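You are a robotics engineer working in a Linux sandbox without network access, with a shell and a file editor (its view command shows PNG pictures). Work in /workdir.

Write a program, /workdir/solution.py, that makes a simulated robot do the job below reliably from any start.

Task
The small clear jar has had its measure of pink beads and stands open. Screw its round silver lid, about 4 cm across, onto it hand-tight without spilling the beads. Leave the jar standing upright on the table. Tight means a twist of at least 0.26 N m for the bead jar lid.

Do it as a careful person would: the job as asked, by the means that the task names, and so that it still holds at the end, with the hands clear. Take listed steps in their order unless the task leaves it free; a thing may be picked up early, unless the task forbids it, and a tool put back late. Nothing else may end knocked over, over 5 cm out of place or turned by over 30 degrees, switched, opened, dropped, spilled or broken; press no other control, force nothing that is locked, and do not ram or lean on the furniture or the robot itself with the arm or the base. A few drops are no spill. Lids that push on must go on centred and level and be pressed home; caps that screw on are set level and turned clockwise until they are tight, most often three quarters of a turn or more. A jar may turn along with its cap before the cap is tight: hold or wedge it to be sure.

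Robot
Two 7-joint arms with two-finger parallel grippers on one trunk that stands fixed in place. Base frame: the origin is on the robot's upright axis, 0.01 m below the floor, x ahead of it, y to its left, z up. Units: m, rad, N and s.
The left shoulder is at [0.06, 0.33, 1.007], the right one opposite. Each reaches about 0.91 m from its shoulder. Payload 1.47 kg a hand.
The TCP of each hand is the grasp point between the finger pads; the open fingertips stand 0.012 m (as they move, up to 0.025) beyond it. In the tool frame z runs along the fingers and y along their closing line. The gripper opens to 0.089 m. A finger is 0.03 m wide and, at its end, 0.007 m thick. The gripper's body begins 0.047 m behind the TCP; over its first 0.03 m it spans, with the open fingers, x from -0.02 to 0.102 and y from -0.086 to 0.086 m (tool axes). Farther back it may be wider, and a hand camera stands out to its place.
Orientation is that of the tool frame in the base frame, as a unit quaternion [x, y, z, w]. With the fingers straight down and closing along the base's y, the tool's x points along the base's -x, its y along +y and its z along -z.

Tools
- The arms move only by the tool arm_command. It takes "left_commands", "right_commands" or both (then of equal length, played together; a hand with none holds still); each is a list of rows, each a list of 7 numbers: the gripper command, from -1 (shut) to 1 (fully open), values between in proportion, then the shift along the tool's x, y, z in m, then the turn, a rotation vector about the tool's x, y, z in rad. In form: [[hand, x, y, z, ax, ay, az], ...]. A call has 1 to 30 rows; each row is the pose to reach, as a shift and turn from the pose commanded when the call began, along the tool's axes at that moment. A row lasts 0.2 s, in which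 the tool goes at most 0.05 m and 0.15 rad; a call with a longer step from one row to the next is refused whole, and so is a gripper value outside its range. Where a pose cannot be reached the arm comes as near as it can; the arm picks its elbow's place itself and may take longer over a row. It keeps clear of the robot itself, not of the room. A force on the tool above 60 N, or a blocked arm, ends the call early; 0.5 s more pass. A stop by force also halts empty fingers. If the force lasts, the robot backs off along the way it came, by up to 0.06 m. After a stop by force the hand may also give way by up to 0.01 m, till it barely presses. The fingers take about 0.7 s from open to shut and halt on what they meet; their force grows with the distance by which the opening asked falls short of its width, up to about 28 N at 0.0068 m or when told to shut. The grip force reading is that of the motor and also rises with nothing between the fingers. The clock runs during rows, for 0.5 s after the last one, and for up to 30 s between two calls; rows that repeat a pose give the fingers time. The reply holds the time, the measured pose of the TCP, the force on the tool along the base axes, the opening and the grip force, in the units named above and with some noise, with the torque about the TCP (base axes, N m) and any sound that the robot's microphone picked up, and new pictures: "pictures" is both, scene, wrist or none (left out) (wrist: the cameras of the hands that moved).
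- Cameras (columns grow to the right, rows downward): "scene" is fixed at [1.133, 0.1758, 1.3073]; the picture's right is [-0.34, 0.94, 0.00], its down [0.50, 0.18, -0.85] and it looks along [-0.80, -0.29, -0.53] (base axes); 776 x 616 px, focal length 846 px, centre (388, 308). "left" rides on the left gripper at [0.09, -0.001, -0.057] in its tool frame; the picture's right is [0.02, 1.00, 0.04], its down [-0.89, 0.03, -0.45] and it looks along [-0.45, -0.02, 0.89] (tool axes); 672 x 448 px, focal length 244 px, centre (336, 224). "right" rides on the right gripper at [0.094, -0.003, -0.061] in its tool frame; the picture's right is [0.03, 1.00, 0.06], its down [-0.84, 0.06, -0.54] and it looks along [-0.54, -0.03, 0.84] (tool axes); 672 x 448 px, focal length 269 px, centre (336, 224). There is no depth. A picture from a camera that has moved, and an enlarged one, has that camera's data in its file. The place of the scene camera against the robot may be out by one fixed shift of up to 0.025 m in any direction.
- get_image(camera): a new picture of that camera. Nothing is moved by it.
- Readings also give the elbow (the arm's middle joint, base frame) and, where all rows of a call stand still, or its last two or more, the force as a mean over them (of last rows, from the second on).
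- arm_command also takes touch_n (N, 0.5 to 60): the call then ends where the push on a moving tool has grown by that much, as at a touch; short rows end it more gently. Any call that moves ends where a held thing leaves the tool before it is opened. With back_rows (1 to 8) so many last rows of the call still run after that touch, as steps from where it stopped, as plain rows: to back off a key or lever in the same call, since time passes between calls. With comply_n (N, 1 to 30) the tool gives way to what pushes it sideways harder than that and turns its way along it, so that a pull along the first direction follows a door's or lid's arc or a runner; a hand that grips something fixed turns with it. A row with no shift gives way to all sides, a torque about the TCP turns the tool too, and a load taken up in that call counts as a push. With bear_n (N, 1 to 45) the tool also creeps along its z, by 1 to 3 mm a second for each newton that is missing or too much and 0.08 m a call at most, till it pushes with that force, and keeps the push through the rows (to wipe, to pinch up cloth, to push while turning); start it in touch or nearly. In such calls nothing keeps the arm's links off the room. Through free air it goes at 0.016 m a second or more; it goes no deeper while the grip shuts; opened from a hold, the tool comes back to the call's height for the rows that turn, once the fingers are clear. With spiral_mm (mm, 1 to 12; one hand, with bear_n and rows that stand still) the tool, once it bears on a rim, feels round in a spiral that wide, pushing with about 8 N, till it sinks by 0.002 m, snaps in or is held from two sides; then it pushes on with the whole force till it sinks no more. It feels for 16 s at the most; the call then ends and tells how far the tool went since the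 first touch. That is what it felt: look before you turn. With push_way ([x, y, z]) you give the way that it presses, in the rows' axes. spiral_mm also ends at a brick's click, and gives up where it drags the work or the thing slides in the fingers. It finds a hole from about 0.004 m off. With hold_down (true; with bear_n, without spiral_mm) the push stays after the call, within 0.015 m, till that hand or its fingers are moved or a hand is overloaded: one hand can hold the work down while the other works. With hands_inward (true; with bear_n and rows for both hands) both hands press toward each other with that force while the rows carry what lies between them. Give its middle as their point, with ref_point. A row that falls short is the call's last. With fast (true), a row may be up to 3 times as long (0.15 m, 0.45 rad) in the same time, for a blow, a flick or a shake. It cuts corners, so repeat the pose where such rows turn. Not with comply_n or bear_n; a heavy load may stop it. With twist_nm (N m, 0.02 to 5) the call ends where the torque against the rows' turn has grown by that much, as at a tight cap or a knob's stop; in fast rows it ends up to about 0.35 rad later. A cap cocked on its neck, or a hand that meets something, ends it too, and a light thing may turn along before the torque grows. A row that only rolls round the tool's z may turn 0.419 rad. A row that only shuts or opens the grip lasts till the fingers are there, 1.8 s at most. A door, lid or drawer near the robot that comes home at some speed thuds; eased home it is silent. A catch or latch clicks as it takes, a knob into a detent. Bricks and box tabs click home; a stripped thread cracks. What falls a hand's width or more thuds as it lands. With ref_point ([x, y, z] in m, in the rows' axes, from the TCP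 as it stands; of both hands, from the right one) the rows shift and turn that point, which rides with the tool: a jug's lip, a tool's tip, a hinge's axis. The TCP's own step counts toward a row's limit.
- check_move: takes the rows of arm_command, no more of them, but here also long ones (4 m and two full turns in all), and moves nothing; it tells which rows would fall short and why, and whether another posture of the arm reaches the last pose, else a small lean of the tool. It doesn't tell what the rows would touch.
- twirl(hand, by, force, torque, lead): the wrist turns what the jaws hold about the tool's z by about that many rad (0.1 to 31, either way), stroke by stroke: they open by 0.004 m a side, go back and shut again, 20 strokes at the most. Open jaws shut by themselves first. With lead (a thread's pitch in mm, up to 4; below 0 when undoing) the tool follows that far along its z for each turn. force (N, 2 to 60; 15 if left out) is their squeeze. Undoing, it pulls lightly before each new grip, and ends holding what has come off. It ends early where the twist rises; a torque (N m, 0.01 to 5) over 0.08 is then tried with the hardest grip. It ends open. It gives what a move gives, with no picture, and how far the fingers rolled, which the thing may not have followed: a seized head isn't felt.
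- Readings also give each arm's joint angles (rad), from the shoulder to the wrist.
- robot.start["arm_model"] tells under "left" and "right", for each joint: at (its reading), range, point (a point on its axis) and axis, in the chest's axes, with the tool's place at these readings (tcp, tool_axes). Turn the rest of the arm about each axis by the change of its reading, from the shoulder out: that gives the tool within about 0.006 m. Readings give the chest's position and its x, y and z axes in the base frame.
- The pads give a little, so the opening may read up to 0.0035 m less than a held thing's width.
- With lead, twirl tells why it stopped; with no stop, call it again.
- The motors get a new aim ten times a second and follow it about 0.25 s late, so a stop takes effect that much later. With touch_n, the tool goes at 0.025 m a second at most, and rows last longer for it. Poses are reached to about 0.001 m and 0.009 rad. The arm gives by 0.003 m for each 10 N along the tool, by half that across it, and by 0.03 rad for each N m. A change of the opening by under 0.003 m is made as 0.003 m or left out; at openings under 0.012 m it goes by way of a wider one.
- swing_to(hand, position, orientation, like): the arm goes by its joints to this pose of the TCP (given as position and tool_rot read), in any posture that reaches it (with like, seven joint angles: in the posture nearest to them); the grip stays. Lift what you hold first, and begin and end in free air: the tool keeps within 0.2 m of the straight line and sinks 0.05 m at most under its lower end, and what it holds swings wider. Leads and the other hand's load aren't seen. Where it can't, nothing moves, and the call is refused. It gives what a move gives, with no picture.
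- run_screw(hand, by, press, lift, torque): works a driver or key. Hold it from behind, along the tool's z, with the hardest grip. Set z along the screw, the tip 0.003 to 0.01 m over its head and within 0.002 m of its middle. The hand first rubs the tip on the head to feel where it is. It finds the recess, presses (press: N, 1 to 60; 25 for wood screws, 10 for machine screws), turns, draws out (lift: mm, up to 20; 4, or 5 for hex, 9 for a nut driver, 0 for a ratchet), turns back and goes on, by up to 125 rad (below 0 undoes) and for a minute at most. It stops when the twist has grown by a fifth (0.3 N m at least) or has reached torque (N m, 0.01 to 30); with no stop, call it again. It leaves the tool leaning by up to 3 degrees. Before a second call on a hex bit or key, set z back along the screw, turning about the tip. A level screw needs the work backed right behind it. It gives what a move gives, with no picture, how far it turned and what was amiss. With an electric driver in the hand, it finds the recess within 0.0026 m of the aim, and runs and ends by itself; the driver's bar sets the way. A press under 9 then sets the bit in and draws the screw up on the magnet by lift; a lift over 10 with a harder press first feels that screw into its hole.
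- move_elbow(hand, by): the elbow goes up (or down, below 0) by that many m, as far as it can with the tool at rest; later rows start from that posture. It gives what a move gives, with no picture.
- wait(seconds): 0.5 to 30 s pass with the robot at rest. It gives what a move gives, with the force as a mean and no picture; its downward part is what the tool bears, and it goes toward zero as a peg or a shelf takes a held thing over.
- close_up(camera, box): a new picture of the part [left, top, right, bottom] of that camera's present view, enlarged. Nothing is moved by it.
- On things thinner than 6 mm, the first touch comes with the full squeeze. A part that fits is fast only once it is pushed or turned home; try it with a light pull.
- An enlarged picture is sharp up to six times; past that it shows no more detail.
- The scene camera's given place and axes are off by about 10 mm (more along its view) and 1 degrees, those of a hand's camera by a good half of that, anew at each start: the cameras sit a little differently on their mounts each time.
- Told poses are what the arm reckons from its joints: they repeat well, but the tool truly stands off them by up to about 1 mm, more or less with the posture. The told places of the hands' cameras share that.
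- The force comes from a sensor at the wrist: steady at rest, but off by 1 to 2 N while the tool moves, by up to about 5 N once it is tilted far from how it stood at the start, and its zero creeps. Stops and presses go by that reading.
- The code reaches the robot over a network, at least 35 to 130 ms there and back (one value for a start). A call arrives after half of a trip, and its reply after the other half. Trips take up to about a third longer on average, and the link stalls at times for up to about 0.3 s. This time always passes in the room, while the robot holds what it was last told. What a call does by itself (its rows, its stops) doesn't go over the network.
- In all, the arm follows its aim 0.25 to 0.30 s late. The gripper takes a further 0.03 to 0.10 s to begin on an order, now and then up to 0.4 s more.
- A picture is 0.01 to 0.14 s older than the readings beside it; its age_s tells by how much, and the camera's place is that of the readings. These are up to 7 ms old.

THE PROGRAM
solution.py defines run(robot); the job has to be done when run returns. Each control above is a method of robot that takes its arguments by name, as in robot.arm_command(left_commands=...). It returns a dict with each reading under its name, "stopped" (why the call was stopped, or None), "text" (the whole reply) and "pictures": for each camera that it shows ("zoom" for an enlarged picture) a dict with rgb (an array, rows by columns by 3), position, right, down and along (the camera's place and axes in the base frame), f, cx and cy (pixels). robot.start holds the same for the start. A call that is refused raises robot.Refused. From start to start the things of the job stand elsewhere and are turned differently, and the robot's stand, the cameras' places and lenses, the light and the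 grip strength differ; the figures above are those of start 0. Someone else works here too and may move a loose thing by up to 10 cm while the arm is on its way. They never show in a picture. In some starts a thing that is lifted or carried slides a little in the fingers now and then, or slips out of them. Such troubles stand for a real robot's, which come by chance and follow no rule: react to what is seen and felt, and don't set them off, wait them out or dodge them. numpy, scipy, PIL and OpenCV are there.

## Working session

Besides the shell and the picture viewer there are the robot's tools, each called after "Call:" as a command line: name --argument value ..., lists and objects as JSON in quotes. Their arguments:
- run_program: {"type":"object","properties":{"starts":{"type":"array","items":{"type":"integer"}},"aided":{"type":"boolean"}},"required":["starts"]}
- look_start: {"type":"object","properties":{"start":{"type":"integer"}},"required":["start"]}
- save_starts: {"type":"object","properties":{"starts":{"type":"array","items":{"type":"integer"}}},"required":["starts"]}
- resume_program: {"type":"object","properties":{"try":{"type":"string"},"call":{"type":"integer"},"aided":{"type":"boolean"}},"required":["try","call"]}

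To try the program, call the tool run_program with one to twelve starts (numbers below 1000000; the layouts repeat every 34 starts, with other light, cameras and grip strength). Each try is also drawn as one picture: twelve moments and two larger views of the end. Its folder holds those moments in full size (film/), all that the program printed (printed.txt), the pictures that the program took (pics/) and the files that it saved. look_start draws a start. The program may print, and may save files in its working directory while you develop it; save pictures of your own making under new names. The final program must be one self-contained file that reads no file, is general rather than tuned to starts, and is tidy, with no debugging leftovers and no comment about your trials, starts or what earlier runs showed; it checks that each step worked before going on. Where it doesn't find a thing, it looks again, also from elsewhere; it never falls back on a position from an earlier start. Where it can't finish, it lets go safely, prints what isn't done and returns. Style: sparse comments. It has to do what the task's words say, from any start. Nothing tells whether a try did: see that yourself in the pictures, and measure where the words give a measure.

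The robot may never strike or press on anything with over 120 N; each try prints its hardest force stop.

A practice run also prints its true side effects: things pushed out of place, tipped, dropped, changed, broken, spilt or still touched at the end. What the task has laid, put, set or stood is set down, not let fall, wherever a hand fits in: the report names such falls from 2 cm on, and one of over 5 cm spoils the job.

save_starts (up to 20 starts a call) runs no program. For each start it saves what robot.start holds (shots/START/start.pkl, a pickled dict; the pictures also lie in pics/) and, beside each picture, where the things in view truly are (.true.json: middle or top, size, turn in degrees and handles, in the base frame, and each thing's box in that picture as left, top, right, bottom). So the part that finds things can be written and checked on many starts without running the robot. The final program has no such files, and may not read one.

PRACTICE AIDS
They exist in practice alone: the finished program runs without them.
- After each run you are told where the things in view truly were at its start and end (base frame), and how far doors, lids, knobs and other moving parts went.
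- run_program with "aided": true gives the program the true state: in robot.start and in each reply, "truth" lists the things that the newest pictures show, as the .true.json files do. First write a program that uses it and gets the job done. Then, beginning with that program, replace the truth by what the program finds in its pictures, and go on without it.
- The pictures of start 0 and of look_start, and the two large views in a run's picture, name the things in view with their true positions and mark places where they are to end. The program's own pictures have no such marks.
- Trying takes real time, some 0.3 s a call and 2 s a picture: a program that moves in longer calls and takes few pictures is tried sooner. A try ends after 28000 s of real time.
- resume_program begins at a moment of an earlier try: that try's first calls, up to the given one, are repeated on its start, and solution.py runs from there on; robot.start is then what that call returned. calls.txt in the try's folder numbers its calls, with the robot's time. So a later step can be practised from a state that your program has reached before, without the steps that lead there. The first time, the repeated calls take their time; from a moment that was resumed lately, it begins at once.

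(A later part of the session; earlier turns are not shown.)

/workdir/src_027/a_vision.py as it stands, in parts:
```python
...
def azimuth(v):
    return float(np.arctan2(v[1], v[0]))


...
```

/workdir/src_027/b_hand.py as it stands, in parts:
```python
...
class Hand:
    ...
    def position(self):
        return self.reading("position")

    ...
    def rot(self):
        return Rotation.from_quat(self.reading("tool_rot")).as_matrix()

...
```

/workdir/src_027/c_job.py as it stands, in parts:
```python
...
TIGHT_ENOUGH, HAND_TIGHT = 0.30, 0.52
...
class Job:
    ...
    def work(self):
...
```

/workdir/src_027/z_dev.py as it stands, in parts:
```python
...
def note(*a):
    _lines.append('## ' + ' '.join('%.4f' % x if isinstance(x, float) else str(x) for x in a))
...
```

```bash
cd /workdir && cat src/c_job.py
```

```text
INSET = 0.054  # the jar's axis from the table's edge: the level hand's body hangs off the table
HOLD_BACK, HOLD_HEIGHT = 0.011, 0.028
ELBOW_ROOM = 0.15
CLEAR, FREE_AIR = 0.11, 0.2
LID_OPENING = 0.056
TURNING_HEIGHT = JAR_HEIGHT - 0.003 + tip_length(LID_WIDTH)
STROKE, LEAST_TURN = np.radians(90), np.radians(120)
LEAD, TRAVEL = 0.0005, 0.003  # of the thread: m per rad, and in all
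TIGHT_ENOUGH, HAND_TIGHT = 0.30, 0.52
ATTEMPTS = 8

ELBOW_UP = [0.0, 0.3, 0.2, 2.0, 0.0, 0.5, 0.2]
ELBOW_OUT = [-0.75, 1.3, 1.2, 2.4, -0.3, -1.2, -1.1]
LOOKOUTS = (
    {"right": (0.52, -0.22, 1.04, 0, 50), "left": (0.60, 0.14, 1.04, 0, 65)},
    {"right": (0.56, -0.38, 1.06, 10, 55), "left": (0.50, 0.00, 1.06, -10, 45)},
    {"right": (0.68, -0.12, 1.05, 5, 55), "left": (0.58, 0.26, 1.05, 0, 50)},
)


def clearance(a, b, obstacle):
    way = (b - a)[:2]
    part = np.clip((obstacle - a)[:2] @ way / (way @ way + 1e-12), 0, 1)
    return apart(a[:2] + part * way, obstacle)


class Job:
    def __init__(self, robot):
        readings = dict(robot.start)
        self.left, self.right = Hand(robot, "left", readings), Hand(robot, "right", readings)
        for hand in (self.left, self.right):
            hand.calibrate(View(robot.start["pictures"][hand.side]))
        self.setbacks = (Trouble, robot.Refused)
        self.table = DESK_HEIGHT
        self.jar = self.home = self.lid = None
        self.edge = self.inward = self.heading = None
        self.upturned = self.capped = self.tight = False
        self.turned, self.sideways = 0.0, np.zeros(3)

    @property
    def jar_kind(self):
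        return "closed jar" if self.capped else "open jar"

    def above(self, point, height):
        return at_height(point, self.table + height)

    def overhead(self, hand, point):
        out = at_height(point - hand.shoulder, 0)
        return self.above(hand.shoulder + out * min(1, 0.6 / np.linalg.norm(out)), FREE_AIR)

    def by_edge(self, y):
        along = np.cross(UP, self.inward)
        start = self.edge + INSET * self.inward
        return self.above(start + along * (y - start[1]) / along[1], 0)

    def work_spot(self):
        """The place by the edge, as far right as the left hand can work from straight above."""
        for y in np.arange(-0.12, 0.15, 0.005):
            if self.left.reaches(self.above(self.by_edge(y), 0.1), 90, spare=0.035):
                return self.by_edge(y)
        raise Trouble("the table's edge is out of reach")

    def waiting_spot(self):
        spot = self.work_spot()
        return spot if self.capped else self.by_edge(min(spot[1], self.lid[1] - ELBOW_ROOM))

    def lid_spot(self):
        return self.by_edge(self.work_spot()[1] + 0.075) + 0.04 * self.inward

    def search(self, hands, thing, views=None):
        for hand in hands:
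            view = views[hand] if views else hand.look()
            for guess in candidates(view, thing, np.array([0.55, -0.1, self.table]), 0.46)[:6]:
                place = hand.measure(thing, guess, 0.035, least_seen=0.72)
                if place is not None and abs(place[2] - self.table) < 0.03:
                    return place
        return None

    def refind(self, hand, thing, guess):
        place = hand.measure(thing, guess, 0.015)
        if place is None:
            place = self.search([hand], thing)
        if place is None:
            raise Trouble(f"lost sight of the {thing}")
        return place

    def survey(self):
        hands = (self.right, self.left)
        for lookout in LOOKOUTS:
            for hand in hands:
                *position, heading, pitch = lookout[hand.side]
                hand.swing(position, tool_axes(np.radians(heading), pitch), ELBOW_UP)
                if hand.fit < 0.85:
                    hand.calibrate(hand.picture())
            views = {hand: hand.look() for hand in hands}
            sure = self.tight or self.home is None
            for capped in [self.capped] if sure else [self.capped, not self.capped]:
                jar = self.search(hands, "closed jar" if capped else "open jar", views)
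                lid = jar if capped or jar is None else self.search(hands[::-1], "lid", views)
                if lid is None:
                    continue
                self.capped, self.jar, self.lid, self.table = capped, jar, lid, (jar[2] + lid[2]) / 2
                edge = front_edge(views.values(), np.array([0.53, -0.05, self.table]))
                if edge is not None:
                    self.edge, self.inward = edge
                    self.heading = azimuth(self.inward) / 3 + np.radians(27)
                    return
        raise Trouble("cannot make out the jar, its lid and the table's edge")

    def route(self, start, goal):
        """Waypoints that take the jar past the lid and keep it over the table."""
        room = min(0.075, apart(start, self.lid) - 0.002)
        ring = [p for p in self.lid + 0.11 * bearing(np.arange(16) * np.pi / 8)
                if (p - self.edge) @ self.inward > INSET - 0.01]
        ways = [[]] + [[a] for a in ring] + [[a, b] for a in ring for b in ring]
        legs = [list(zip([start] + way, way + [goal])) for way in ways]
        legs = [way for way in legs if all(clearance(a, b, self.lid) >= room for a, b in way)]
        if not legs:
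            raise Trouble("the lid is in the jar's way")
        return [b for _, b in min(legs, key=lambda way: sum(apart(a, b) + 0.01 for a, b in way))]

    def slant(self, place):
        """Heading and pitch with which the right hand best takes a jar standing there."""
        pitch = 45 if self.right.reaches(self.above(place, 0.07), 45) else 30
        return azimuth(place - self.right.shoulder) + 0.1, pitch

    def take_jar(self, slant=None):
        hand = self.right
        for _ in range(5):
            heading, pitch = slant or self.slant(self.jar)
            hand.move(self.above(self.jar - 0.03 * bearing(heading), CLEAR), tool_axes(heading, pitch))
            guess, self.jar = self.jar, self.refind(hand, self.jar_kind, self.jar)
            if apart(guess, self.jar) > 0.01:
                continue
            self.table = self.jar[2]
            if not hand.move(self.above(self.jar - 0.003 * bearing(heading), 0.041), touch_n=4):
                place = hand.measure(self.jar_kind, self.jar, 0.01, least_seen=0.3)
                if place is not None and apart(place, self.jar) < 0.005:
                    hand.grip(JAR_WIDTH + 0.012, 0)
                    if hand.holds(JAR_WIDTH):
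                        self.jar = hand.centred(self.jar)
                        return pitch
                    hand.grip(OPEN)
            hand.move(self.above(hand.aim[0], CLEAR))
        raise Trouble("could not take hold of the jar")

    def carry_jar(self, waypoints, rot=None):
        """Carry the jar just clear of the table and set it down; where no table is felt, take it back."""
        hand = self.right
        rot = hand.aim[1] if rot is None else rot
        offset, height = rot @ hand.aim[1].T @ (hand.aim[0] - self.jar), hand.aim[0][2] + 0.003
        for way in (waypoints, waypoints[-2::-1] + [self.jar]):
            hand.move(at_height(hand.aim[0], height), speed=0.02)
            for point in way:
                if hand.move(at_height(point + offset, height), rot, speed=0.07) or not hand.holds(JAR_WIDTH):
                    raise Trouble("the jar slipped from the fingers")
            if hand.nudge(-0.02 * UP, speed=0.008, touch_n=3):
                break
        if way is not waypoints:
            raise Trouble("felt no table under the jar")
        self.jar = self.above(way[-1], 0)

    def fetch_jar(self):
        pitch = self.take_jar()
        self.home = self.jar if self.home is None else self.home
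        lid = None if self.capped else self.search((self.left, self.right), "lid")
        self.lid = self.lid if lid is None else lid
        goal = self.waiting_spot()
        self.carry_jar([goal] if self.capped else self.route(self.jar, goal), tool_axes(self.heading, pitch))
        self.release_jar()

    def hold_jar(self):
        """Take the jar with the hand level, its camera clear of the space above the neck."""
        hand = self.right
        ahead, rot = bearing(self.heading), tool_axes(self.heading, 0)
        hand.swing(self.above(self.jar - 0.02 * ahead, FREE_AIR), rot, ELBOW_OUT)
        hand.move(self.above(self.jar - 0.055 * ahead, 0.08), rot)
        for back in (0.055, HOLD_BACK, HOLD_BACK):
            place = hand.measure(self.jar_kind, self.jar, 0.012)
            if place is None:
                raise Trouble("the jar is no longer where it was set down")
            self.jar, self.table = place, place[2]
            goal = place - back * ahead + HOLD_HEIGHT * UP
            if np.linalg.norm(goal - hand.position) > 0.002 and hand.move(goal, touch_n=4):
                raise Trouble("the holding hand met something")
        hand.grip(JAR_WIDTH + 0.012, 0)
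        if not hand.holds(JAR_WIDTH):
            raise Trouble("could not hold the jar")
        self.jar = hand.centred(self.jar)

    def shift_jar(self, goal):
        """Move the held jar along the edge; a new grip lets it stand square again."""
        hand = self.right
        if apart(self.jar, goal) > 0.01:
            self.carry_jar([goal])
            hand.grip(JAR_WIDTH + 0.006, 0)
        place = hand.measure(self.jar_kind, self.jar, 0.008)
        if place is None or not hand.holds(JAR_WIDTH):
            raise Trouble("the jar slid in the fingers")
        self.jar = place

    def pinch_lid(self, heading, pitch):
        """Feel for the table beside the lid and close on it; tells whether it is held."""
        hand, rot = self.left, tool_axes(heading, pitch)
        corner = rot @ [-FINGER_HALF, 0, tip_length(LID_OPENING)]
        offset = 0 if pitch == 90 else corner + 0.008 * np.sin(np.radians(2 * pitch - 90)) * bearing(heading)
        hand.move(at_height(self.lid - offset, self.lid[2] + LID_HEIGHT + 0.004 - corner[2]), rot, speed=0.08)
        view = hand.look(self.lid + LID_HEIGHT * UP, 0.035)
        place = measure(view, "lid", self.lid, 0.01)
        if place is None or apart(place, self.lid) > 0.005:
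            return False
        self.upturned = is_upturned(view, place)
        touched = hand.move(at_height(place - offset, place[2] - 0.008 - corner[2]), speed=0.012, touch_n=3)
        if not touched or hand.position[2] + corner[2] > place[2] + 0.005:
            return False
        self.table = hand.position[2] + corner[2]
        hand.move(at_height(place - offset, hand.position[2] + 0.0036), rot, speed=0.02, rest=1)
        hand.grip(0)
        self.lid = hand.centred(self.above(place, 0))
        return hand.holds(LID_WIDTH)

    def draw_lid_near(self):
        for shift in (0.002 * UP, self.lid_spot() - self.lid, -0.002 * UP):
            self.left.nudge(shift, speed=0.08)
        self.lid = self.lid_spot()

    def turn_lid_over(self):
        """Stand the held lid on its side, take it anew and lay it on its rim."""
        hand = self.left
        self.lid = self.by_edge(0.2)
        self.lid[0] = max(self.lid[0], hand.shoulder[0] + 0.58)

        def pose(height, pitch, **options):
            rot = tool_axes(azimuth(self.lid - hand.shoulder), pitch)
            hand.move(self.above(self.lid, height) - 0.02 * rot[:, 2], rot, speed=0.08, **options)

        pose(0.009, 90)
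        for middle in (0.009, LID_WIDTH / 2):
            hand.grip(LID_WIDTH + 0.008)
            pose(middle, 112)
            hand.grip(0)
            pose(0.035, 112)
            pose(0.035, 24)
            pose(0.01, 24, touch_n=3)

    def pick_lid(self):
        """Take the lid from straight above, once it lies near enough and the right way up."""
        hand = self.left
        hand.swing(self.overhead(hand, self.lid), tool_axes(azimuth(self.lid - hand.shoulder), 70), ELBOW_UP)
        hand.grip(LID_OPENING)
        for _ in range(6):
            if self.lid[1] - self.jar[1] < 0.04:
                raise Trouble("the lid lies beside the holding hand")
            if self.lid[1] - self.jar[1] < ELBOW_ROOM - 0.02:
                self.shift_jar(self.waiting_spot())
            heading = azimuth(self.lid - hand.shoulder)
            pitch = next((p for p in (90, 75, 60, 45) if hand.reaches(self.above(self.lid, 0.07), p)), 30)
            hand.move(self.above(self.lid, 0.075), tool_axes(heading, pitch))
            guess, self.lid = self.lid, self.refind(hand, "lid", self.lid)
            if apart(guess, self.lid) > 0.02:
                continue
            if self.pinch_lid(heading, pitch):
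                if pitch < 90:
                    self.draw_lid_near()
                elif self.upturned:
                    self.turn_lid_over()
                else:
                    return
            hand.grip(LID_OPENING)
            hand.move(self.above(hand.aim[0], 0.075))
        raise Trouble("could not pick up the lid")

    def bring_lid(self):
        """Hold the lid over the jar; returns the TCP's place with the lid centred on the rim."""
        hand, rot = self.left, tool_axes(self.heading, 90)
        hang = rot @ hand.rot.T @ (self.lid - hand.position)
        on_rim = self.table + JAR_HEIGHT - hang[2]
        hand.nudge(0.005 * UP, speed=0.03)
        hand.move(at_height(self.lid_spot(), hand.aim[0][2]), rot, speed=0.1)
        self.shift_jar(self.work_spot())
        for place, options in ((hand.aim[0], {}), (self.jar - hang, {"touch_n": 4})):
            if not hand.holds(LID_WIDTH) or hand.move(at_height(place, on_rim + 0.006), speed=0.1, **options):
                raise Trouble("the lid slipped on its way")
        expected = hand.position + hang
        seen = self.right.measure("lid", expected, 0.006)
        note("lid in hand", None if seen is None else rot.T @ (seen - expected))
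        if seen is None or np.linalg.norm(seen - expected) > 0.007:
            raise Trouble("the lid slid in the fingers")
        self.sideways = rot[:, 1] * ((expected - seen) @ rot[:, 1])  # by which the two arms disagree
        return at_height(self.jar + self.sideways - hang, on_rim)

    def caught(self):
        """Ease off, then try the held lid with a light pull: in its thread it does not come up."""
        hand, start = self.left, self.left.position
        hand.move(start + 0.003 * UP, speed=0.005, touch_n=4)
        eased = hand.position
        hand.move(eased + 0.007 * UP, speed=0.005, touch_n=4)
        rise = hand.position[2] - eased[2]
        note("pull", rise, hand.force[2] / 1000)
        hand.move(start, speed=0.02)
        return rise < 0.005 and hand.holds(LID_WIDTH)

    def seat_lid(self, middle):
        """Feel the lid onto the neck and start its thread."""
        hand, rot = self.left, tool_axes(self.heading, 90)
        for ahead in (0, -0.0008, 0.0008, -0.0016, 0.0016, 0):
            hand.move(middle + ahead * rot[:, 0] + 0.0015 * UP, rot, speed=0.02)
            hand.settle(0.0005)
            if not hand.nudge(-0.012 * UP, speed=0.005, touch_n=2.5) or not hand.holds(LID_WIDTH):
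                raise Trouble("the lid slid in the fingers")
            note("touch", rot.T @ (hand.position - middle))
            if middle[2] - hand.position[2] > 0.0025:
                break
        else:
            hand.move(rest=4, bear_n=5, spiral_mm=3)
            note("spiral", rot.T @ (hand.position - middle))
        hand.nudge(-0.001 * UP, speed=0.01)
        if hand.roll(STROKE / 2, spin=0.3, twist_nm=0.25):
            hand.move(rot=rot, spin=0.3, twist_nm=0.5)
            raise Trouble("the lid jams on the neck")
        if not self.caught():
            raise Trouble("the lid's thread did not catch")
        self.capped, self.turned = True, STROKE / 2

    def regrip(self, side):
        """Take the lid anew at one end of a stroke; returns the torque read with nothing held."""
        hand = self.left
        hand.grip(LID_WIDTH + 0.012)
        hand.move(self.above(self.jar + self.sideways, TURNING_HEIGHT - min(LEAD * self.turned, TRAVEL)),
                  tool_axes(self.heading + side * STROKE / 2, 90))
        hand.settle(0.001)
        zero = hand.twist
        hand.grip(0)
        if not hand.holds(LID_WIDTH):
            raise Trouble("lost hold of the lid")
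        return zero

    def stroke(self):
        """Turn the lid on by one stroke, in small steps once it resists; tells whether it came tight."""
        hand, end = self.left, tool_axes(self.heading - STROKE / 2, 90)
        zero = self.regrip(1)
        hand.nudge(-0.0008 * UP, speed=0.01)
        note("gripped", hand.force, hand.twist - zero)
        if not hand.move(hand.aim[0] - LEAD * STROKE * UP, end, spin=0.3, twist_nm=0.11):
            self.turned += STROKE
            note("stroke", hand.force, hand.twist - zero)
            return False
        left_over = np.arcsin((hand.rot.T @ end)[1, 0])
        self.turned += STROKE - left_over
        note("stopped after", np.degrees(self.turned))
        step, firm = 0.015, 0.0
        for _ in range(int((min(left_over, 0.8) + 0.15) / step)):
            hand.roll(step)
            self.turned += step
            firm = firm + step if hand.twist - zero > TIGHT_ENOUGH else 0.0
            note("twist", hand.twist - zero)
            if firm > 0.4 or hand.twist - zero > HAND_TIGHT:
                return True
        return False

    def screw(self):
        came_tight = any(self.stroke() for _ in range(10))
        note("turned", np.degrees(self.turned))
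        self.tight = self.capped = came_tight and self.turned > LEAST_TURN
        if came_tight and not self.tight:
            for _ in range(2):
                self.regrip(-1)
                self.left.roll(-self.turned / 2, spin=0.2, twist_nm=0.8)
        if not self.tight:
            raise Trouble("the lid jammed early" if came_tight else "the lid turns without coming tight")

    def rise(self, hand):
        if hand.position[2] < self.table + CLEAR:
            hand.move(self.above(hand.aim[0], CLEAR), speed=0.1)
        if hand.position[2] < self.table + FREE_AIR - 0.01:
            hand.move(self.overhead(hand, hand.aim[0]))

    def clear_rim(self):
        """Take a loose lid from over the jar; one that has slipped out may hang on the rim."""
        hand = self.left
        if not hand.loaded:
            hand.move(self.above(hand.aim[0], CLEAR), speed=0.05)
            hand.grip(0.07)
            hand.move(self.above(self.jar, CLEAR))
            hand.move(self.above(self.jar, TURNING_HEIGHT + 0.0045), touch_n=3)
            hand.grip(0)
        self.capped = hand.loaded and self.caught()
        if not self.capped:
            hand.move(self.above(hand.aim[0], CLEAR), speed=0.05)
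            hand.move(self.above(self.lid_spot(), CLEAR), speed=0.1)

    def release_lid(self):
        hand = self.left
        if not self.capped and self.right.loaded and apart(hand.position, self.jar) < 0.07:
            self.clear_rim()
        if hand.loaded:
            if not self.capped:
                hand.move(self.above(hand.aim[0], 0.015), touch_n=3)
            hand.grip(LID_OPENING)
        self.rise(hand)
        hand.grip(OPEN)

    def release_jar(self):
        hand = self.right
        if hand.loaded:
            hand.grip(JAR_WIDTH + 0.008, OPEN)
        self.rise(hand)
        hand.grip(OPEN)

    def let_go(self):
        for hand, release in ((self.left, self.release_lid), (self.right, self.release_jar)):
            with suppress(*self.setbacks):
                release()
                hand.swing([0.42, 1.2 * hand.shoulder[1], 1.02], tool_axes(0.0, 100), ELBOW_UP)

    def put_back(self):
        heading, pitch = self.slant(self.home)
        start = self.slant(self.jar)[0]
        self.right.swing(self.overhead(self.right, self.jar), tool_axes(start, 25), ELBOW_UP)
        self.take_jar((start, pitch))
        self.carry_jar([self.home], tool_axes(heading, pitch))
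        self.release_jar()
        if apart(self.refind(self.right, "closed jar", self.home), self.home) > 0.03:
            raise Trouble("the jar is not back in its place")

    def work(self):
        self.survey()
        self.left.swing([0.52, 0.42, 1.05], tool_axes(np.radians(-50), 30), ELBOW_UP)
        if not self.tight:
            if self.home is None or apart(self.jar, self.waiting_spot()) > 0.008:
                self.fetch_jar()
            self.hold_jar()
            if self.capped:
                self.left.swing(self.overhead(self.left, self.jar), tool_axes(self.heading, 90), ELBOW_UP)
                self.left.move(self.above(self.jar, CLEAR))
            else:
                self.pick_lid()
                self.seat_lid(self.bring_lid())
            self.screw()
        self.let_go()
        self.put_back()


def run(robot):
    job = Job(robot)
    for _ in range(ATTEMPTS):
        try:
            job.work()
            return
        except job.setbacks as setback:
            print(f"Setback: {setback}")
        finally:
            job.let_go()
    print("Not done:", "the jar is not back in its place" if job.tight else "the lid is not screwed on tight")
```

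```bash
cd /workdir && cp -r src src_028 && python3 - <<'E'
import re
p='src/c_job.py'
s=open(p).read()
s=s.replace("if middle[2] - hand.position[2] > 0.0025:","if middle[2] - hand.position[2] > 0.003:")
s=s.replace("left_over = np.arcsin((hand.rot.T @ end)[1, 0])","left_over = azimuth(hand.rot.T @ end[:, 0])")
open(p,'w').write(s)
E
cat > dev/mk.sh <<'E'
cd /workdir
if [ "$1" = final ]; then cat src/a_vision.py src/b_hand.py src/c_job.py | sed '/^ *note(/d' > solution.py
else cat src/a_vision.py src/b_hand.py src/c_job.py src/z_dev.py $2 > solution.py; fi
python3 -c "import ast;ast.parse(open('solution.py').read())"
E
sh dev/mk.sh final; grep -n "note\|truth\|open(" solution.py; python3 -m pyflakes solution.py 2>&1 | head; wc -l solution.py; cat src/z_dev.py; cat dev/sum.sh
```

```text
python3.13: No module named pyflakes
886 solution.py


# ---- development recorder (not part of the final program) ----
import pickle as _pickle, sys as _sys, traceback as _tb
np.set_printoptions(precision=4, suppress=True, linewidth=220)
_lines, _log = [], []
def note(*a):
    _lines.append('## ' + ' '.join('%.4f' % x if isinstance(x, float) else str(x) for x in a))
class _Spy:
    def __init__(s, robot): s.r = robot; s.start = robot.start; s.n = 0; s.last = dict(robot.start)
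    def __getattr__(s, name):
        fn = getattr(s.r, name)
        if name == 'Refused': return fn
        def call(**kw):
            s.n += 1
            where = '>'.join(f.name for f in _tb.extract_stack()[:-1] if hasattr(Job, f.name) or hasattr(Hand, f.name))
            try: r = fn(**kw)
            except Exception as e:
                _lines.append(f'{s.n} {where} {name} REFUSED {e}'); raise
            s.last.update(r)
            h = kw.get('hand') or kw.get('camera') or ('right' if 'right_commands' in kw else 'left')
            if name in ('get_image', 'close_up'):
                pic = dict(list(r['pictures'].values())[0])
                pic['rgb'] = cv2.imencode('.jpg', pic['rgb'], [cv2.IMWRITE_JPEG_QUALITY, 98, cv2.IMWRITE_JPEG_SAMPLING_FACTOR, cv2.IMWRITE_JPEG_SAMPLING_FACTOR_444])[1]
                tr = [t for t in r.get('truth') or [] if 'bead jar' in t['name']]
                _log.append(dict(n=s.n, where=where, hand=h, pic=pic, truth=tr, rd={k: v for k, v in s.last.items() if k.startswith(('left_', 'right_'))}))
                _lines.append(f'{s.n} {where} {h} ' + ' '.join(f"{t['name'][5:]} {t['centre']} yaw {t['yaw']} tilt {t['tilt']}" for t in tr))
            elif h + '_position' in r:
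                R = Rotation.from_quat(r[h + '_tool_rot']).as_matrix()
                extra = [l for l in r['text'].split('\n') if not l.startswith(('left', 'right', 'time', 'chest'))]
                _lines.append(f"{s.n} {where} {h[0]} t{r['time']} p{r[h+'_position']} yaw{np.degrees(np.arctan2(R[0,1],-R[1,1])):.1f} F{r[h+'_force']} Tz{r[h+'_wrist_torque'][2]} g{r[h+'_finger_gap']} q{np.round(r[h+'_joint angles'],1).tolist()} {' '.join(extra)[:230]}".replace(', ', ','))
            return r
        return call
_measure = measure
def measure(view, thing, guess, span, **a):
    m = _measure(view, thing, guess, span, **a)
    if _log: _log[-1].setdefault('m', []).append(dict(thing=thing, guess=guess, span=span, m=m, place=view.place, axes=view.axes))
    _lines.append(f'   measure {thing} {guess} -> {m}')
    return m
_run = run
def run(robot):
    try: _run(_Spy(robot))
    finally:
        open('trace.txt', 'w').write('\n'.join(_lines) + '\n')
        _pickle.dump(_log, open('log.pkl', 'wb'))
cd /workdir; python3 dev/notes.py $1 | sed -E 's/\| g \([^)]*\) //g; s/\| s \([^)]*\) //g; s/twist .* ([0-9]+ [0-9]+ [0-9]+) \|/twist .. \1 |/; s/lid in hand/lid/g' | cut -c1-400 | grep -v '^ *$'; python3 dev/moved.py $1
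python3 dev/end.py $1
```

Call:
run_program --starts '[200,201,202,203,204,205,206,207,208,209,210,211]'

```text
start 200: the program ran to its end; ended at 165 s after 108 calls; force stops 0; side effects: none; picture: runs/029_start200/film.png
truly, at the start (base frame, m): bead jar middle [0.739, -0.06, 0.79], turned 100.0 degrees; bead jar lid middle [0.7, 0.16, 0.767], turned -84.0 degrees; yellow bloom sticker middle [0.958, 0.175, 0.786], turned -84.0 degrees; striped card cover middle [0.968, 0.188, 0.781], turned to 20.8 degrees (shut 0.0, open 110.0); cutting mat middle [0.962, 0.358, 0.763], turned -84.0 degrees; striped card middle [0.969, 0.185, 0.764], turned -82.0 degrees
truly, at the end (base frame, m): bead jar middle [0.74, -0.062, 0.79], turned 98.0 degrees
truly, parts that move: striped card cover turns from 0 (shut) to 110 (open) degrees: 20.8 at the start, 20.8 to 20.8 on the way, 20.8 at the end; pink envelope flap turns from 180 (shut) to 10 (open) degrees: 172 at the start, 172 to 172 on the way, 172 at the end; kraft greeting card cover turns from 0 (shut) to 110 (open) degrees: 50 at the start, 50 to 50 on the way, 50 at the end

start 201: the program ran to its end; ended at 193 s after 135 calls; force stops 0; side effects: none; picture: runs/029_start201/film.png
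truly, at the start (base frame, m): bead jar middle [0.544, 0.037, 0.789], turned 58.0 degrees; bead jar lid middle [0.645, -0.005, 0.765], turned -95.0 degrees
truly, at the end (base frame, m): bead jar middle [0.544, 0.038, 0.789], turned 53.0 degrees; bead jar lid middle [0.544, 0.038, 0.816], turned 63.0 degrees
truly, parts that move: striped card cover turns from 0 (shut) to 110 (open) degrees: 20.8 at the start, 20.8 to 20.8 on the way, 20.8 at the end; blank kraft card cover turns from 0 (shut) to 110 (open) degrees: 23.4 at the start, 23.4 to 23.4 on the way, 23.4 at the end; blank cream card cover turns from 0 (shut) to 110 (open) degrees: 23.3 at the start, 23.3 to 23.3 on the way, 23.3 at the end; kraft greeting card cover turns from 0 (shut) to 110 (open) degrees: 50 at the start, 50 to 50 on the way, 50 at the end

start 202: the program ran to its end; ended at 170 s after 111 calls; force stops 0; side effects: none; picture: runs/029_start202/film.png
truly, at the start (base frame, m): bead jar middle [0.601, -0.185, 0.786], turned -169.0 degrees; bead jar lid middle [0.638, -0.011, 0.762], turned -93.0 degrees
truly, at the end (base frame, m): bead jar middle [0.601, -0.185, 0.786], turned -175.0 degrees; bead jar lid middle [0.601, -0.185, 0.813], turned 42.0 degrees; envelope middle [0.745, -0.555, 0.758], turned -110.0 degrees
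truly, parts that move: striped card cover turns from 0 (shut) to 110 (open) degrees: 20.8 at the start, 20.8 to 20.8 on the way, 20.8 at the end; blank kraft card cover turns from 0 (shut) to 110 (open) degrees: 23.2 at the start, 23.2 to 23.2 on the way, 23.2 at the end; kraft greeting card cover turns from 0 (shut) to 110 (open) degrees: 50 at the start, 50 to 50 on the way, 50 at the end

start 203: the program ran to its end; ended at 165 s after 105 calls; force stops 0; side effects: none; picture: runs/029_start203/film.png
truly, at the start (base frame, m): bead jar middle [0.654, -0.373, 0.799], turned -61.0 degrees; bead jar lid middle [0.65, 0.019, 0.775], turned -94.0 degrees
truly, at the end (base frame, m): bead jar middle [0.655, -0.375, 0.799], turned -66.0 degrees; bead jar lid middle [0.655, -0.375, 0.826], turned 21.0 degrees; envelope middle [0.766, -0.524, 0.771], turned -112.0 degrees
truly, parts that move: striped card cover turns from 0 (shut) to 110 (open) degrees: 20.8 at the start, 20.8 to 20.8 on the way, 20.8 at the end; blank kraft card cover turns from 0 (shut) to 110 (open) degrees: 23.2 at the start, 23.2 to 23.2 on the way, 23.2 at the end; pink envelope flap turns from 180 (shut) to 10 (open) degrees: 172 at the start, 172 to 172 on the way, 172 at the end; kraft greeting card cover turns from 0 (shut) to 110 (open) degrees: 50 at the start, 50 to 50 on the way, 50 at the end

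start 204: the program ran to its end; ended at 197 s after 127 calls; force stops 0; side effects: none; picture: runs/029_start204/film.png
truly, at the start (base frame, m): bead jar middle [0.744, -0.118, 0.799], turned 7.0 degrees
truly, at the end (base frame, m): bead jar middle [0.746, -0.119, 0.799], turned 3.0 degrees
truly, parts that move: pink envelope flap turns from 180 (shut) to 10 (open) degrees: 172 at the start, 172 to 172 on the way, 172 at the end; striped card cover turns from 0 (shut) to 110 (open) degrees: 20.8 at the start, 20.8 to 20.8 on the way, 20.8 at the end; kraft greeting card cover turns from 0 (shut) to 110 (open) degrees: 50 at the start, 50 to 50 on the way, 50 at the end

start 205: the program ran to its end; ended at 188 s after 126 calls; force stops 0; side effects: none; picture: runs/029_start205/film.png
truly, at the start (base frame, m): bead jar middle [0.599, 0.019, 0.787], turned 83.0 degrees; bead jar lid middle [0.708, 0.002, 0.764], turned -92.0 degrees
truly, at the end (base frame, m): bead jar middle [0.597, 0.018, 0.787], turned 85.0 degrees
truly, parts that move: striped card cover turns from 0 (shut) to 110 (open) degrees: 20.8 at the start, 20.8 to 20.8 on the way, 20.8 at the end; kraft greeting card cover turns from 0 (shut) to 110 (open) degrees: 50 at the start, 50 to 50 on the way, 50 at the end

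start 206: the program ran to its end; ended at 178 s after 108 calls; force stops 0; side effects: none; picture: runs/029_start206/film.png
truly, at the start (base frame, m): bead jar middle [0.768, -0.332, 0.786], turned -96.0 degrees; bead jar lid middle [0.671, 0.021, 0.763], turned -92.0 degrees
truly, at the end (base frame, m): bead jar middle [0.769, -0.331, 0.786], turned -99.0 degrees; bead jar lid middle [0.769, -0.331, 0.813], turned 29.0 degrees
truly, parts that move: striped card cover turns from 0 (shut) to 110 (open) degrees: 20.8 at the start, 20.8 to 20.8 on the way, 20.8 at the end; blank kraft card cover turns from 0 (shut) to 110 (open) degrees: 23.2 at the start, 23.2 to 23.2 on the way, 23.2 at the end; pink envelope flap turns from 180 (shut) to 10 (open) degrees: 172 at the start, 172 to 172 on the way, 172 at the end; kraft greeting card cover turns from 0 (shut) to 110 (open) degrees: 50 at the start, 50 to 50 on the way, 50 at the end

start 207: the program ran to its end; ended at 173 s after 113 calls; force stops 0; side effects: none; picture: runs/029_start207/film.png
truly, at the start (base frame, m): bead jar middle [0.594, 0.084, 0.789], turned -154.0 degrees; bead jar lid middle [0.67, 0.138, 0.766], turned -84.0 degrees
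truly, at the end (base frame, m): bead jar middle [0.593, 0.085, 0.789], turned -154.0 degrees; bead jar lid middle [0.593, 0.085, 0.816], turned 66.0 degrees
truly, parts that move: striped card cover turns from 0 (shut) to 110 (open) degrees: 20.8 at the start, 20.8 to 20.8 on the way, 20.8 at the end; pink envelope flap turns from 180 (shut) to 10 (open) degrees: 172 at the start, 172 to 172 on the way, 172 at the end; kraft greeting card cover turns from 0 (shut) to 110 (open) degrees: 50 at the start, 50 to 50 on the way, 50 at the end

start 208: the program ran to its end; ended at 179 s after 118 calls; force stops 0; side effects: none; picture: runs/029_start208/film.png
truly, at the start (base frame, m): bead jar middle [0.723, -0.099, 0.792], turned 88.0 degrees; bead jar lid middle [0.679, 0.037, 0.769], turned -94.0 degrees
truly, at the end (base frame, m): bead jar middle [0.723, -0.1, 0.792], turned 85.0 degrees
truly, parts that move: striped card cover turns from 0 (shut) to 110 (open) degrees: 20.8 at the start, 20.8 to 20.8 on the way, 20.8 at the end

start 209: the program ran to its end; ended at 174 s after 114 calls; force stops 0; side effects: none; picture: runs/029_start209/film.png
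truly, at the start (base frame, m): bead jar middle [0.622, -0.18, 0.798], turned 168.0 degrees
truly, at the end (base frame, m): bead jar middle [0.621, -0.182, 0.798], turned 158.0 degrees; bead jar lid middle [0.621, -0.182, 0.825], turned 25.0 degrees
truly, parts that move: pink envelope flap turns from 180 (shut) to 10 (open) degrees: 172 at the start, 172 to 172 on the way, 172 at the end; striped card cover turns from 0 (shut) to 110 (open) degrees: 20.8 at the start, 20.8 to 20.8 on the way, 20.8 at the end; kraft greeting card cover turns from 0 (shut) to 110 (open) degrees: 50 at the start, 50 to 50 on the way, 50 at the end

start 210: the program ran to its end; ended at 191 s after 124 calls; force stops 0; side effects: none; picture: runs/029_start210/film.png
truly, at the start (base frame, m): bead jar middle [0.71, -0.124, 0.797], turned -78.0 degrees; bead jar lid middle [0.7, -0.009, 0.773], turned -91.0 degrees
truly, at the end (base frame, m): bead jar middle [0.712, -0.125, 0.797], turned -85.0 degrees; bead jar lid middle [0.712, -0.125, 0.824], turned 47.0 degrees
truly, parts that move: blank kraft card cover turns from 0 (shut) to 110 (open) degrees: 23.4 at the start, 23.4 to 23.4 on the way, 23.4 at the end; striped card cover turns from 0 (shut) to 110 (open) degrees: 20.8 at the start, 20.8 to 20.8 on the way, 20.8 at the end; kraft greeting card cover turns from 0 (shut) to 110 (open) degrees: 50 at the start, 50 to 50 on the way, 50 at the end

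start 211: the program ran to its end; ended at 178 s after 109 calls; force stops 0; side effects: none; picture: runs/029_start211/film.png
truly, at the start (base frame, m): bead jar middle [0.571, -0.07, 0.779], turned -54.0 degrees; bead jar lid middle [0.637, 0.015, 0.756], turned -89.0 degrees
truly, at the end (base frame, m): bead jar middle [0.572, -0.069, 0.779], turned -55.0 degrees; card trimming middle [0.7, 0.548, 0.75], turned -78.0 degrees; bead jar lid middle [0.572, -0.069, 0.806], turned 60.0 degrees; blank kraft card cover middle [0.76, 0.484, 0.769], turned to 23.2 degrees (shut 0.0, open 110.0); blank kraft card middle [0.762, 0.481, 0.75], turned -57.0 degrees
truly, parts that move: striped card cover turns from 0 (shut) to 110 (open) degrees: 20.8 at the start, 20.8 to 20.8 on the way, 20.8 at the end; blank kraft card cover turns from 0 (shut) to 110 (open) degrees: 23.2 at the start, 23.2 to 23.2 on the way, 23.2 at the end; kraft greeting card cover turns from 0 (shut) to 110 (open) degrees: 50 at the start, 50 to 50 on the way, 50 at the end
```

```bash
cd /workdir && for d in runs/029_*; do echo "$d: $(cat $d/printed.txt | tr '\n' '|')"; done; ls runs/029_start200 runs/029_start200/film; ls runs/029_start200/pics | tail -5; tail -30 runs/029_start200/calls.txt | cut -c1-200
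```

```text
runs/029_start200: 
runs/029_start201: 
runs/029_start202: 
runs/029_start203: 
runs/029_start204: 
runs/029_start205: 
runs/029_start206: 
runs/029_start207: 
runs/029_start208: 
runs/029_start209: 
runs/029_start210: 
runs/029_start211: 
runs/029_start200:
calls.txt
film
film.png
pics
printed.txt
solution.py

runs/029_start200/film:
00_0s.png
01_16s.png
02_33s.png
03_44s.png
04_56s.png
05_66s.png
06_85s.png
07_99s.png
08_111s.png
09_125s.png
10_148s.png
11_165s.png
113_zoom.png
115_zoom.json
115_zoom.png
128_zoom.json
128_zoom.png
79 120.9 s arm_command
80 122.8 s arm_command
81 124.8 s arm_command
82 127.7 s swing_to
83 128.6 s arm_command
84 129.6 s arm_command
85 131.2 s arm_command
86 132.4 s arm_command
87 133.1 s arm_command
88 137.3 s swing_to
89 140.4 s swing_to
90 141.6 s arm_command
91 141.7 s close_up
92 145.2 s arm_command
93 145.3 s close_up
94 146.6 s arm_command
95 148.2 s arm_command
96 149.0 s arm_command
97 151.4 s arm_command
98 153.1 s arm_command
99 154.0 s arm_command
100 155.2 s arm_command
101 156.6 s arm_command
102 158.0 s arm_command
103 158.7 s arm_command
104 158.8 s close_up
105 160.4 s arm_command
106 161.2 s swing_to
107 162.0 s arm_command
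108 164.6 s swing_to
```

View /workdir/runs/029_start200/film.png

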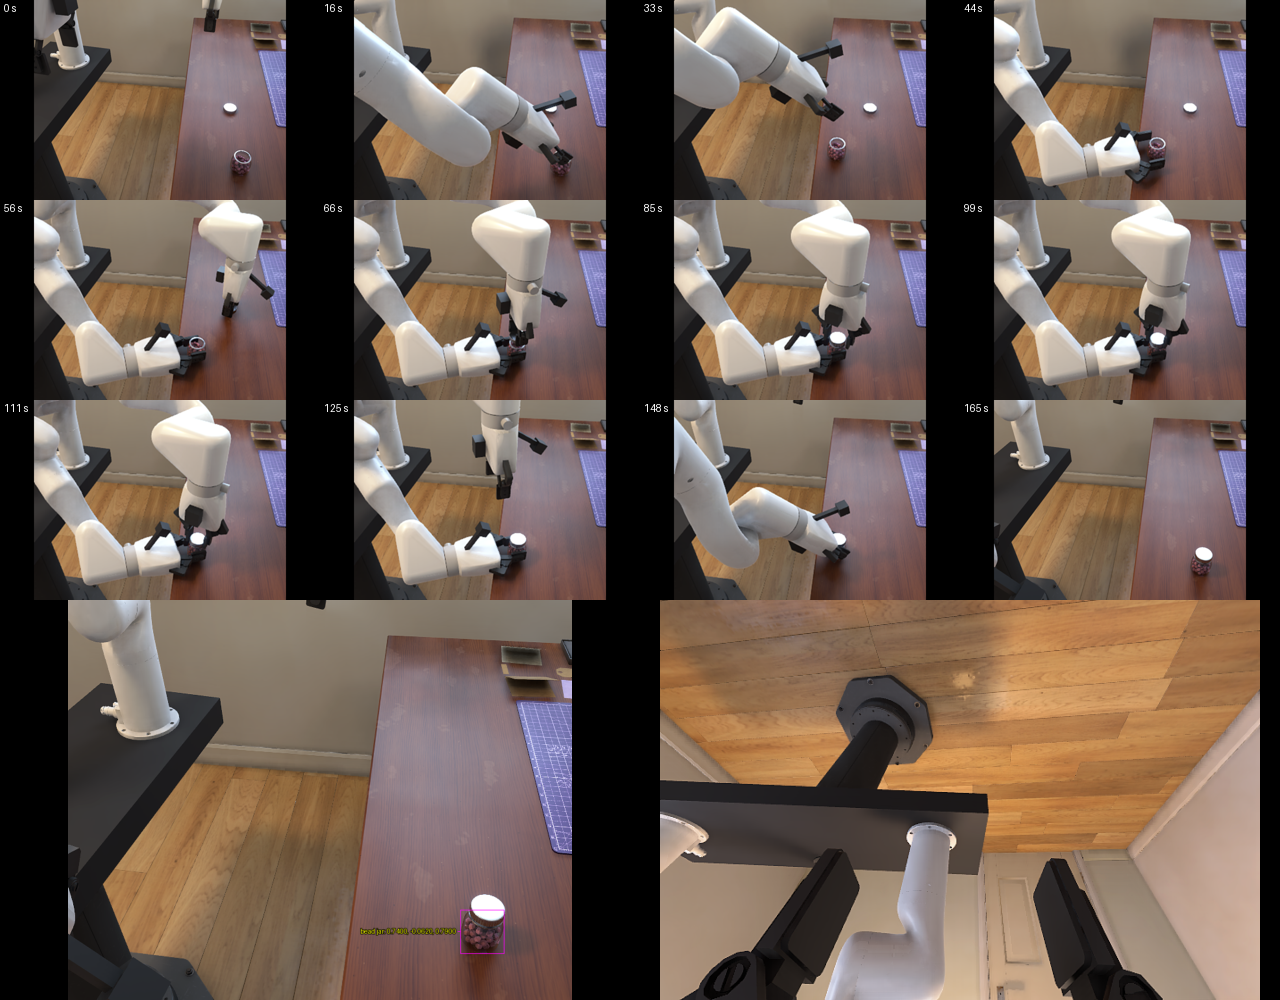

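```bash
cd /workdir && cat > dev/last.py <<'E'
import sys,glob
from PIL import Image, ImageDraw
ds=sorted(glob.glob(f'runs/{sys.argv[1]}_*'))
if len(sys.argv)>2: ds=[d for d in ds if d.split('start')[1] in sys.argv[2:]]
W=320;H=213;cols=4
tiles=[]
for d in ds:
    z=sorted(glob.glob(d+'/pics/*_zoom.png'),key=lambda p:int(p.split('/')[-1].split('_')[0]))[-1]
    f=sorted(glob.glob(d+'/film/*.png'))[-1]
    for p in (f,z):
        im=Image.open(p).convert('RGB').resize((W,H)); ImageDraw.Draw(im).text((4,4),d.split('start')[1],fill='yellow'); tiles.append(im)
out=Image.new('RGB',(W*cols,H*((len(tiles)+cols-1)//cols)))
for i,t in enumerate(tiles): out.paste(t,(W*(i%cols),H*(i//cols)))
out.save('/tmp/last.png')
E
python3 dev/last.py 029 200 204 205 208
```

```text
(no output)
```

View /tmp/last.png

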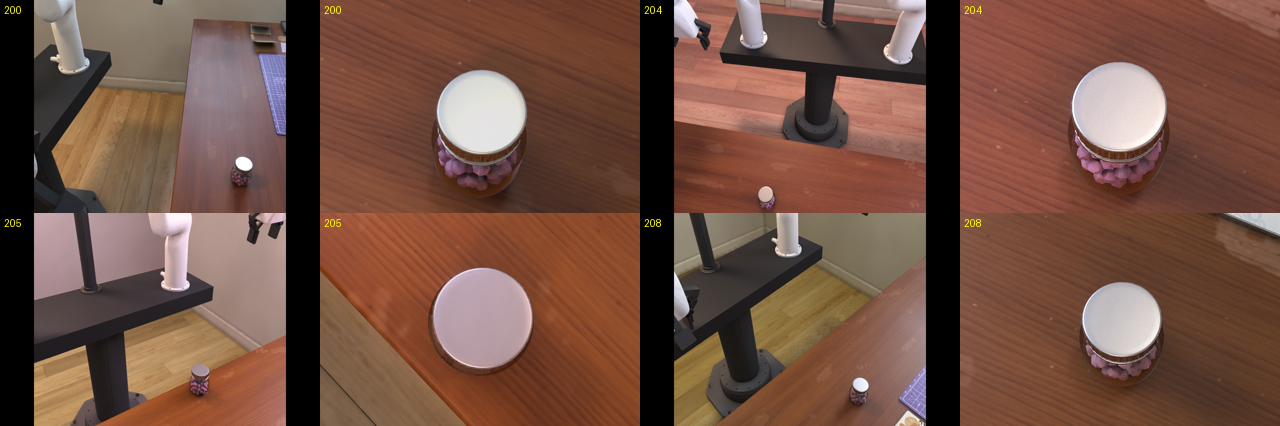

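```bash
cd /workdir && python3 - <<'E'
p='src/c_job.py'
s=open(p).read()
s=s.replace("""        self.turned, self.sideways = 0.0, np.zeros(3)
""","""        self.turned, self.torque, self.sideways = 0.0, 0.0, np.zeros(3)
""")
s=s.replace("""            self.turned += step
            firm = firm + step if hand.twist - zero > TIGHT_ENOUGH else 0.0
            note("twist", hand.twist - zero)
            if firm > 0.4 or hand.twist - zero > HAND_TIGHT:
""","""            self.turned, self.torque = self.turned + step, hand.twist - zero
            firm = firm + step if self.torque > TIGHT_ENOUGH else 0.0
            note("twist", self.torque)
            if firm > 0.4 or self.torque > HAND_TIGHT:
""")
s=s.replace("""            job.work()
            return
""","""            job.work()
            print(f"Done: the lid came tight at {job.torque:.2f} N m after {np.degrees(job.turned):.0f} degrees")
            return
""")
open(p,'w').write(s)
E
diff src_028/c_job.py src/c_job.py; sh dev/mk.sh; cat dev/notes.py dev/moved.py dev/end.py
```

```text
40c40
<         self.turned, self.sideways = 0.0, np.zeros(3)
---
>         self.turned, self.torque, self.sideways = 0.0, 0.0, np.zeros(3)
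314c314
<             if middle[2] - hand.position[2] > 0.0025:
---
>             if middle[2] - hand.position[2] > 0.003:
350c350
<         left_over = np.arcsin((hand.rot.T @ end)[1, 0])
---
>         left_over = azimuth(hand.rot.T @ end[:, 0])
356,359c356,359
<             self.turned += step
<             firm = firm + step if hand.twist - zero > TIGHT_ENOUGH else 0.0
<             note("twist", hand.twist - zero)
<             if firm > 0.4 or hand.twist - zero > HAND_TIGHT:
---
>             self.turned, self.torque = self.turned + step, hand.twist - zero
>             firm = firm + step if self.torque > TIGHT_ENOUGH else 0.0
>             note("twist", self.torque)
>             if firm > 0.4 or self.torque > HAND_TIGHT:
450a451
>             print(f"Done: the lid came tight at {job.torque:.2f} N m after {np.degrees(job.turned):.0f} degrees")
import sys,glob,re
for a in sys.argv[1:]:
  for f in sorted(glob.glob(f'runs/{a}*/trace.txt')):
    out=[];last=None
    for l in open(f):
        if 'REFUSED' in l or re.search('sound|thud|crack|click|left the',l): out.append('\n  !!'+re.sub(r'q\[.*?\]','',l.strip())[:260]+'\n'); continue
        if not l.startswith('##'): continue
        l=l[3:].strip(); k=re.match(r'[a-zA-Z ]*',l)[0].strip(); v=[float(x) for x in re.findall(r'-?\d+\.\d*',l)]
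        if k=='twist': s='%d'%round(v[0]*100)
        elif k in('gripped','stroke'): s='(%.0f,%.0f,%.0f)'%tuple(v[:3]); k=k[0]
        elif k in('turned','stopped after'): s='%.0f'%v[0]
        else: s='('+','.join('%.1f'%(1000*x) for x in v)+')'
        out.append(s if k==last else '| '+k+' '+s); last=k
    print(f.split('/')[1],' '.join(out),'\n')
"""was the jar or the lid moved before it was first taken?"""
import pickle,glob,sys,numpy as np
for f in sorted(sum([glob.glob(f'runs/{a}*/log.pkl') for a in sys.argv[1:]],[])):
    L=pickle.load(open(f,'rb'))
    for name,stop in(('bead jar','take_jar>measure'),('bead jar lid','pinch_lid')):
        P=[]
        for e in L:
            P+=[t['centre'] for t in e['truth'] if t['name']==name]
            if stop in e['where']: break
        if P and np.ptp(P,axis=0).max()>0.002: print(f,name,P[0],P[-1])
"""last logged truth: lid above jar (27 mm = tight)"""
import pickle,glob,sys,numpy as np
o=[]
for f in sorted(sum([glob.glob(f'runs/{a}*/log.pkl') for a in sys.argv[1:]],[])):
    for e in pickle.load(open(f,'rb'))[::-1]:
        T={t['name']:t for t in e['truth']}
        if len(T)==2:
            d=np.subtract(T['bead jar lid']['centre'],T['bead jar']['centre'])*1000
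            o.append('%s:%.0f/%.0f'%(f.split('/')[1].split('start')[1],d[2],np.hypot(*d[:2]))); break
print(' '.join(o))
```

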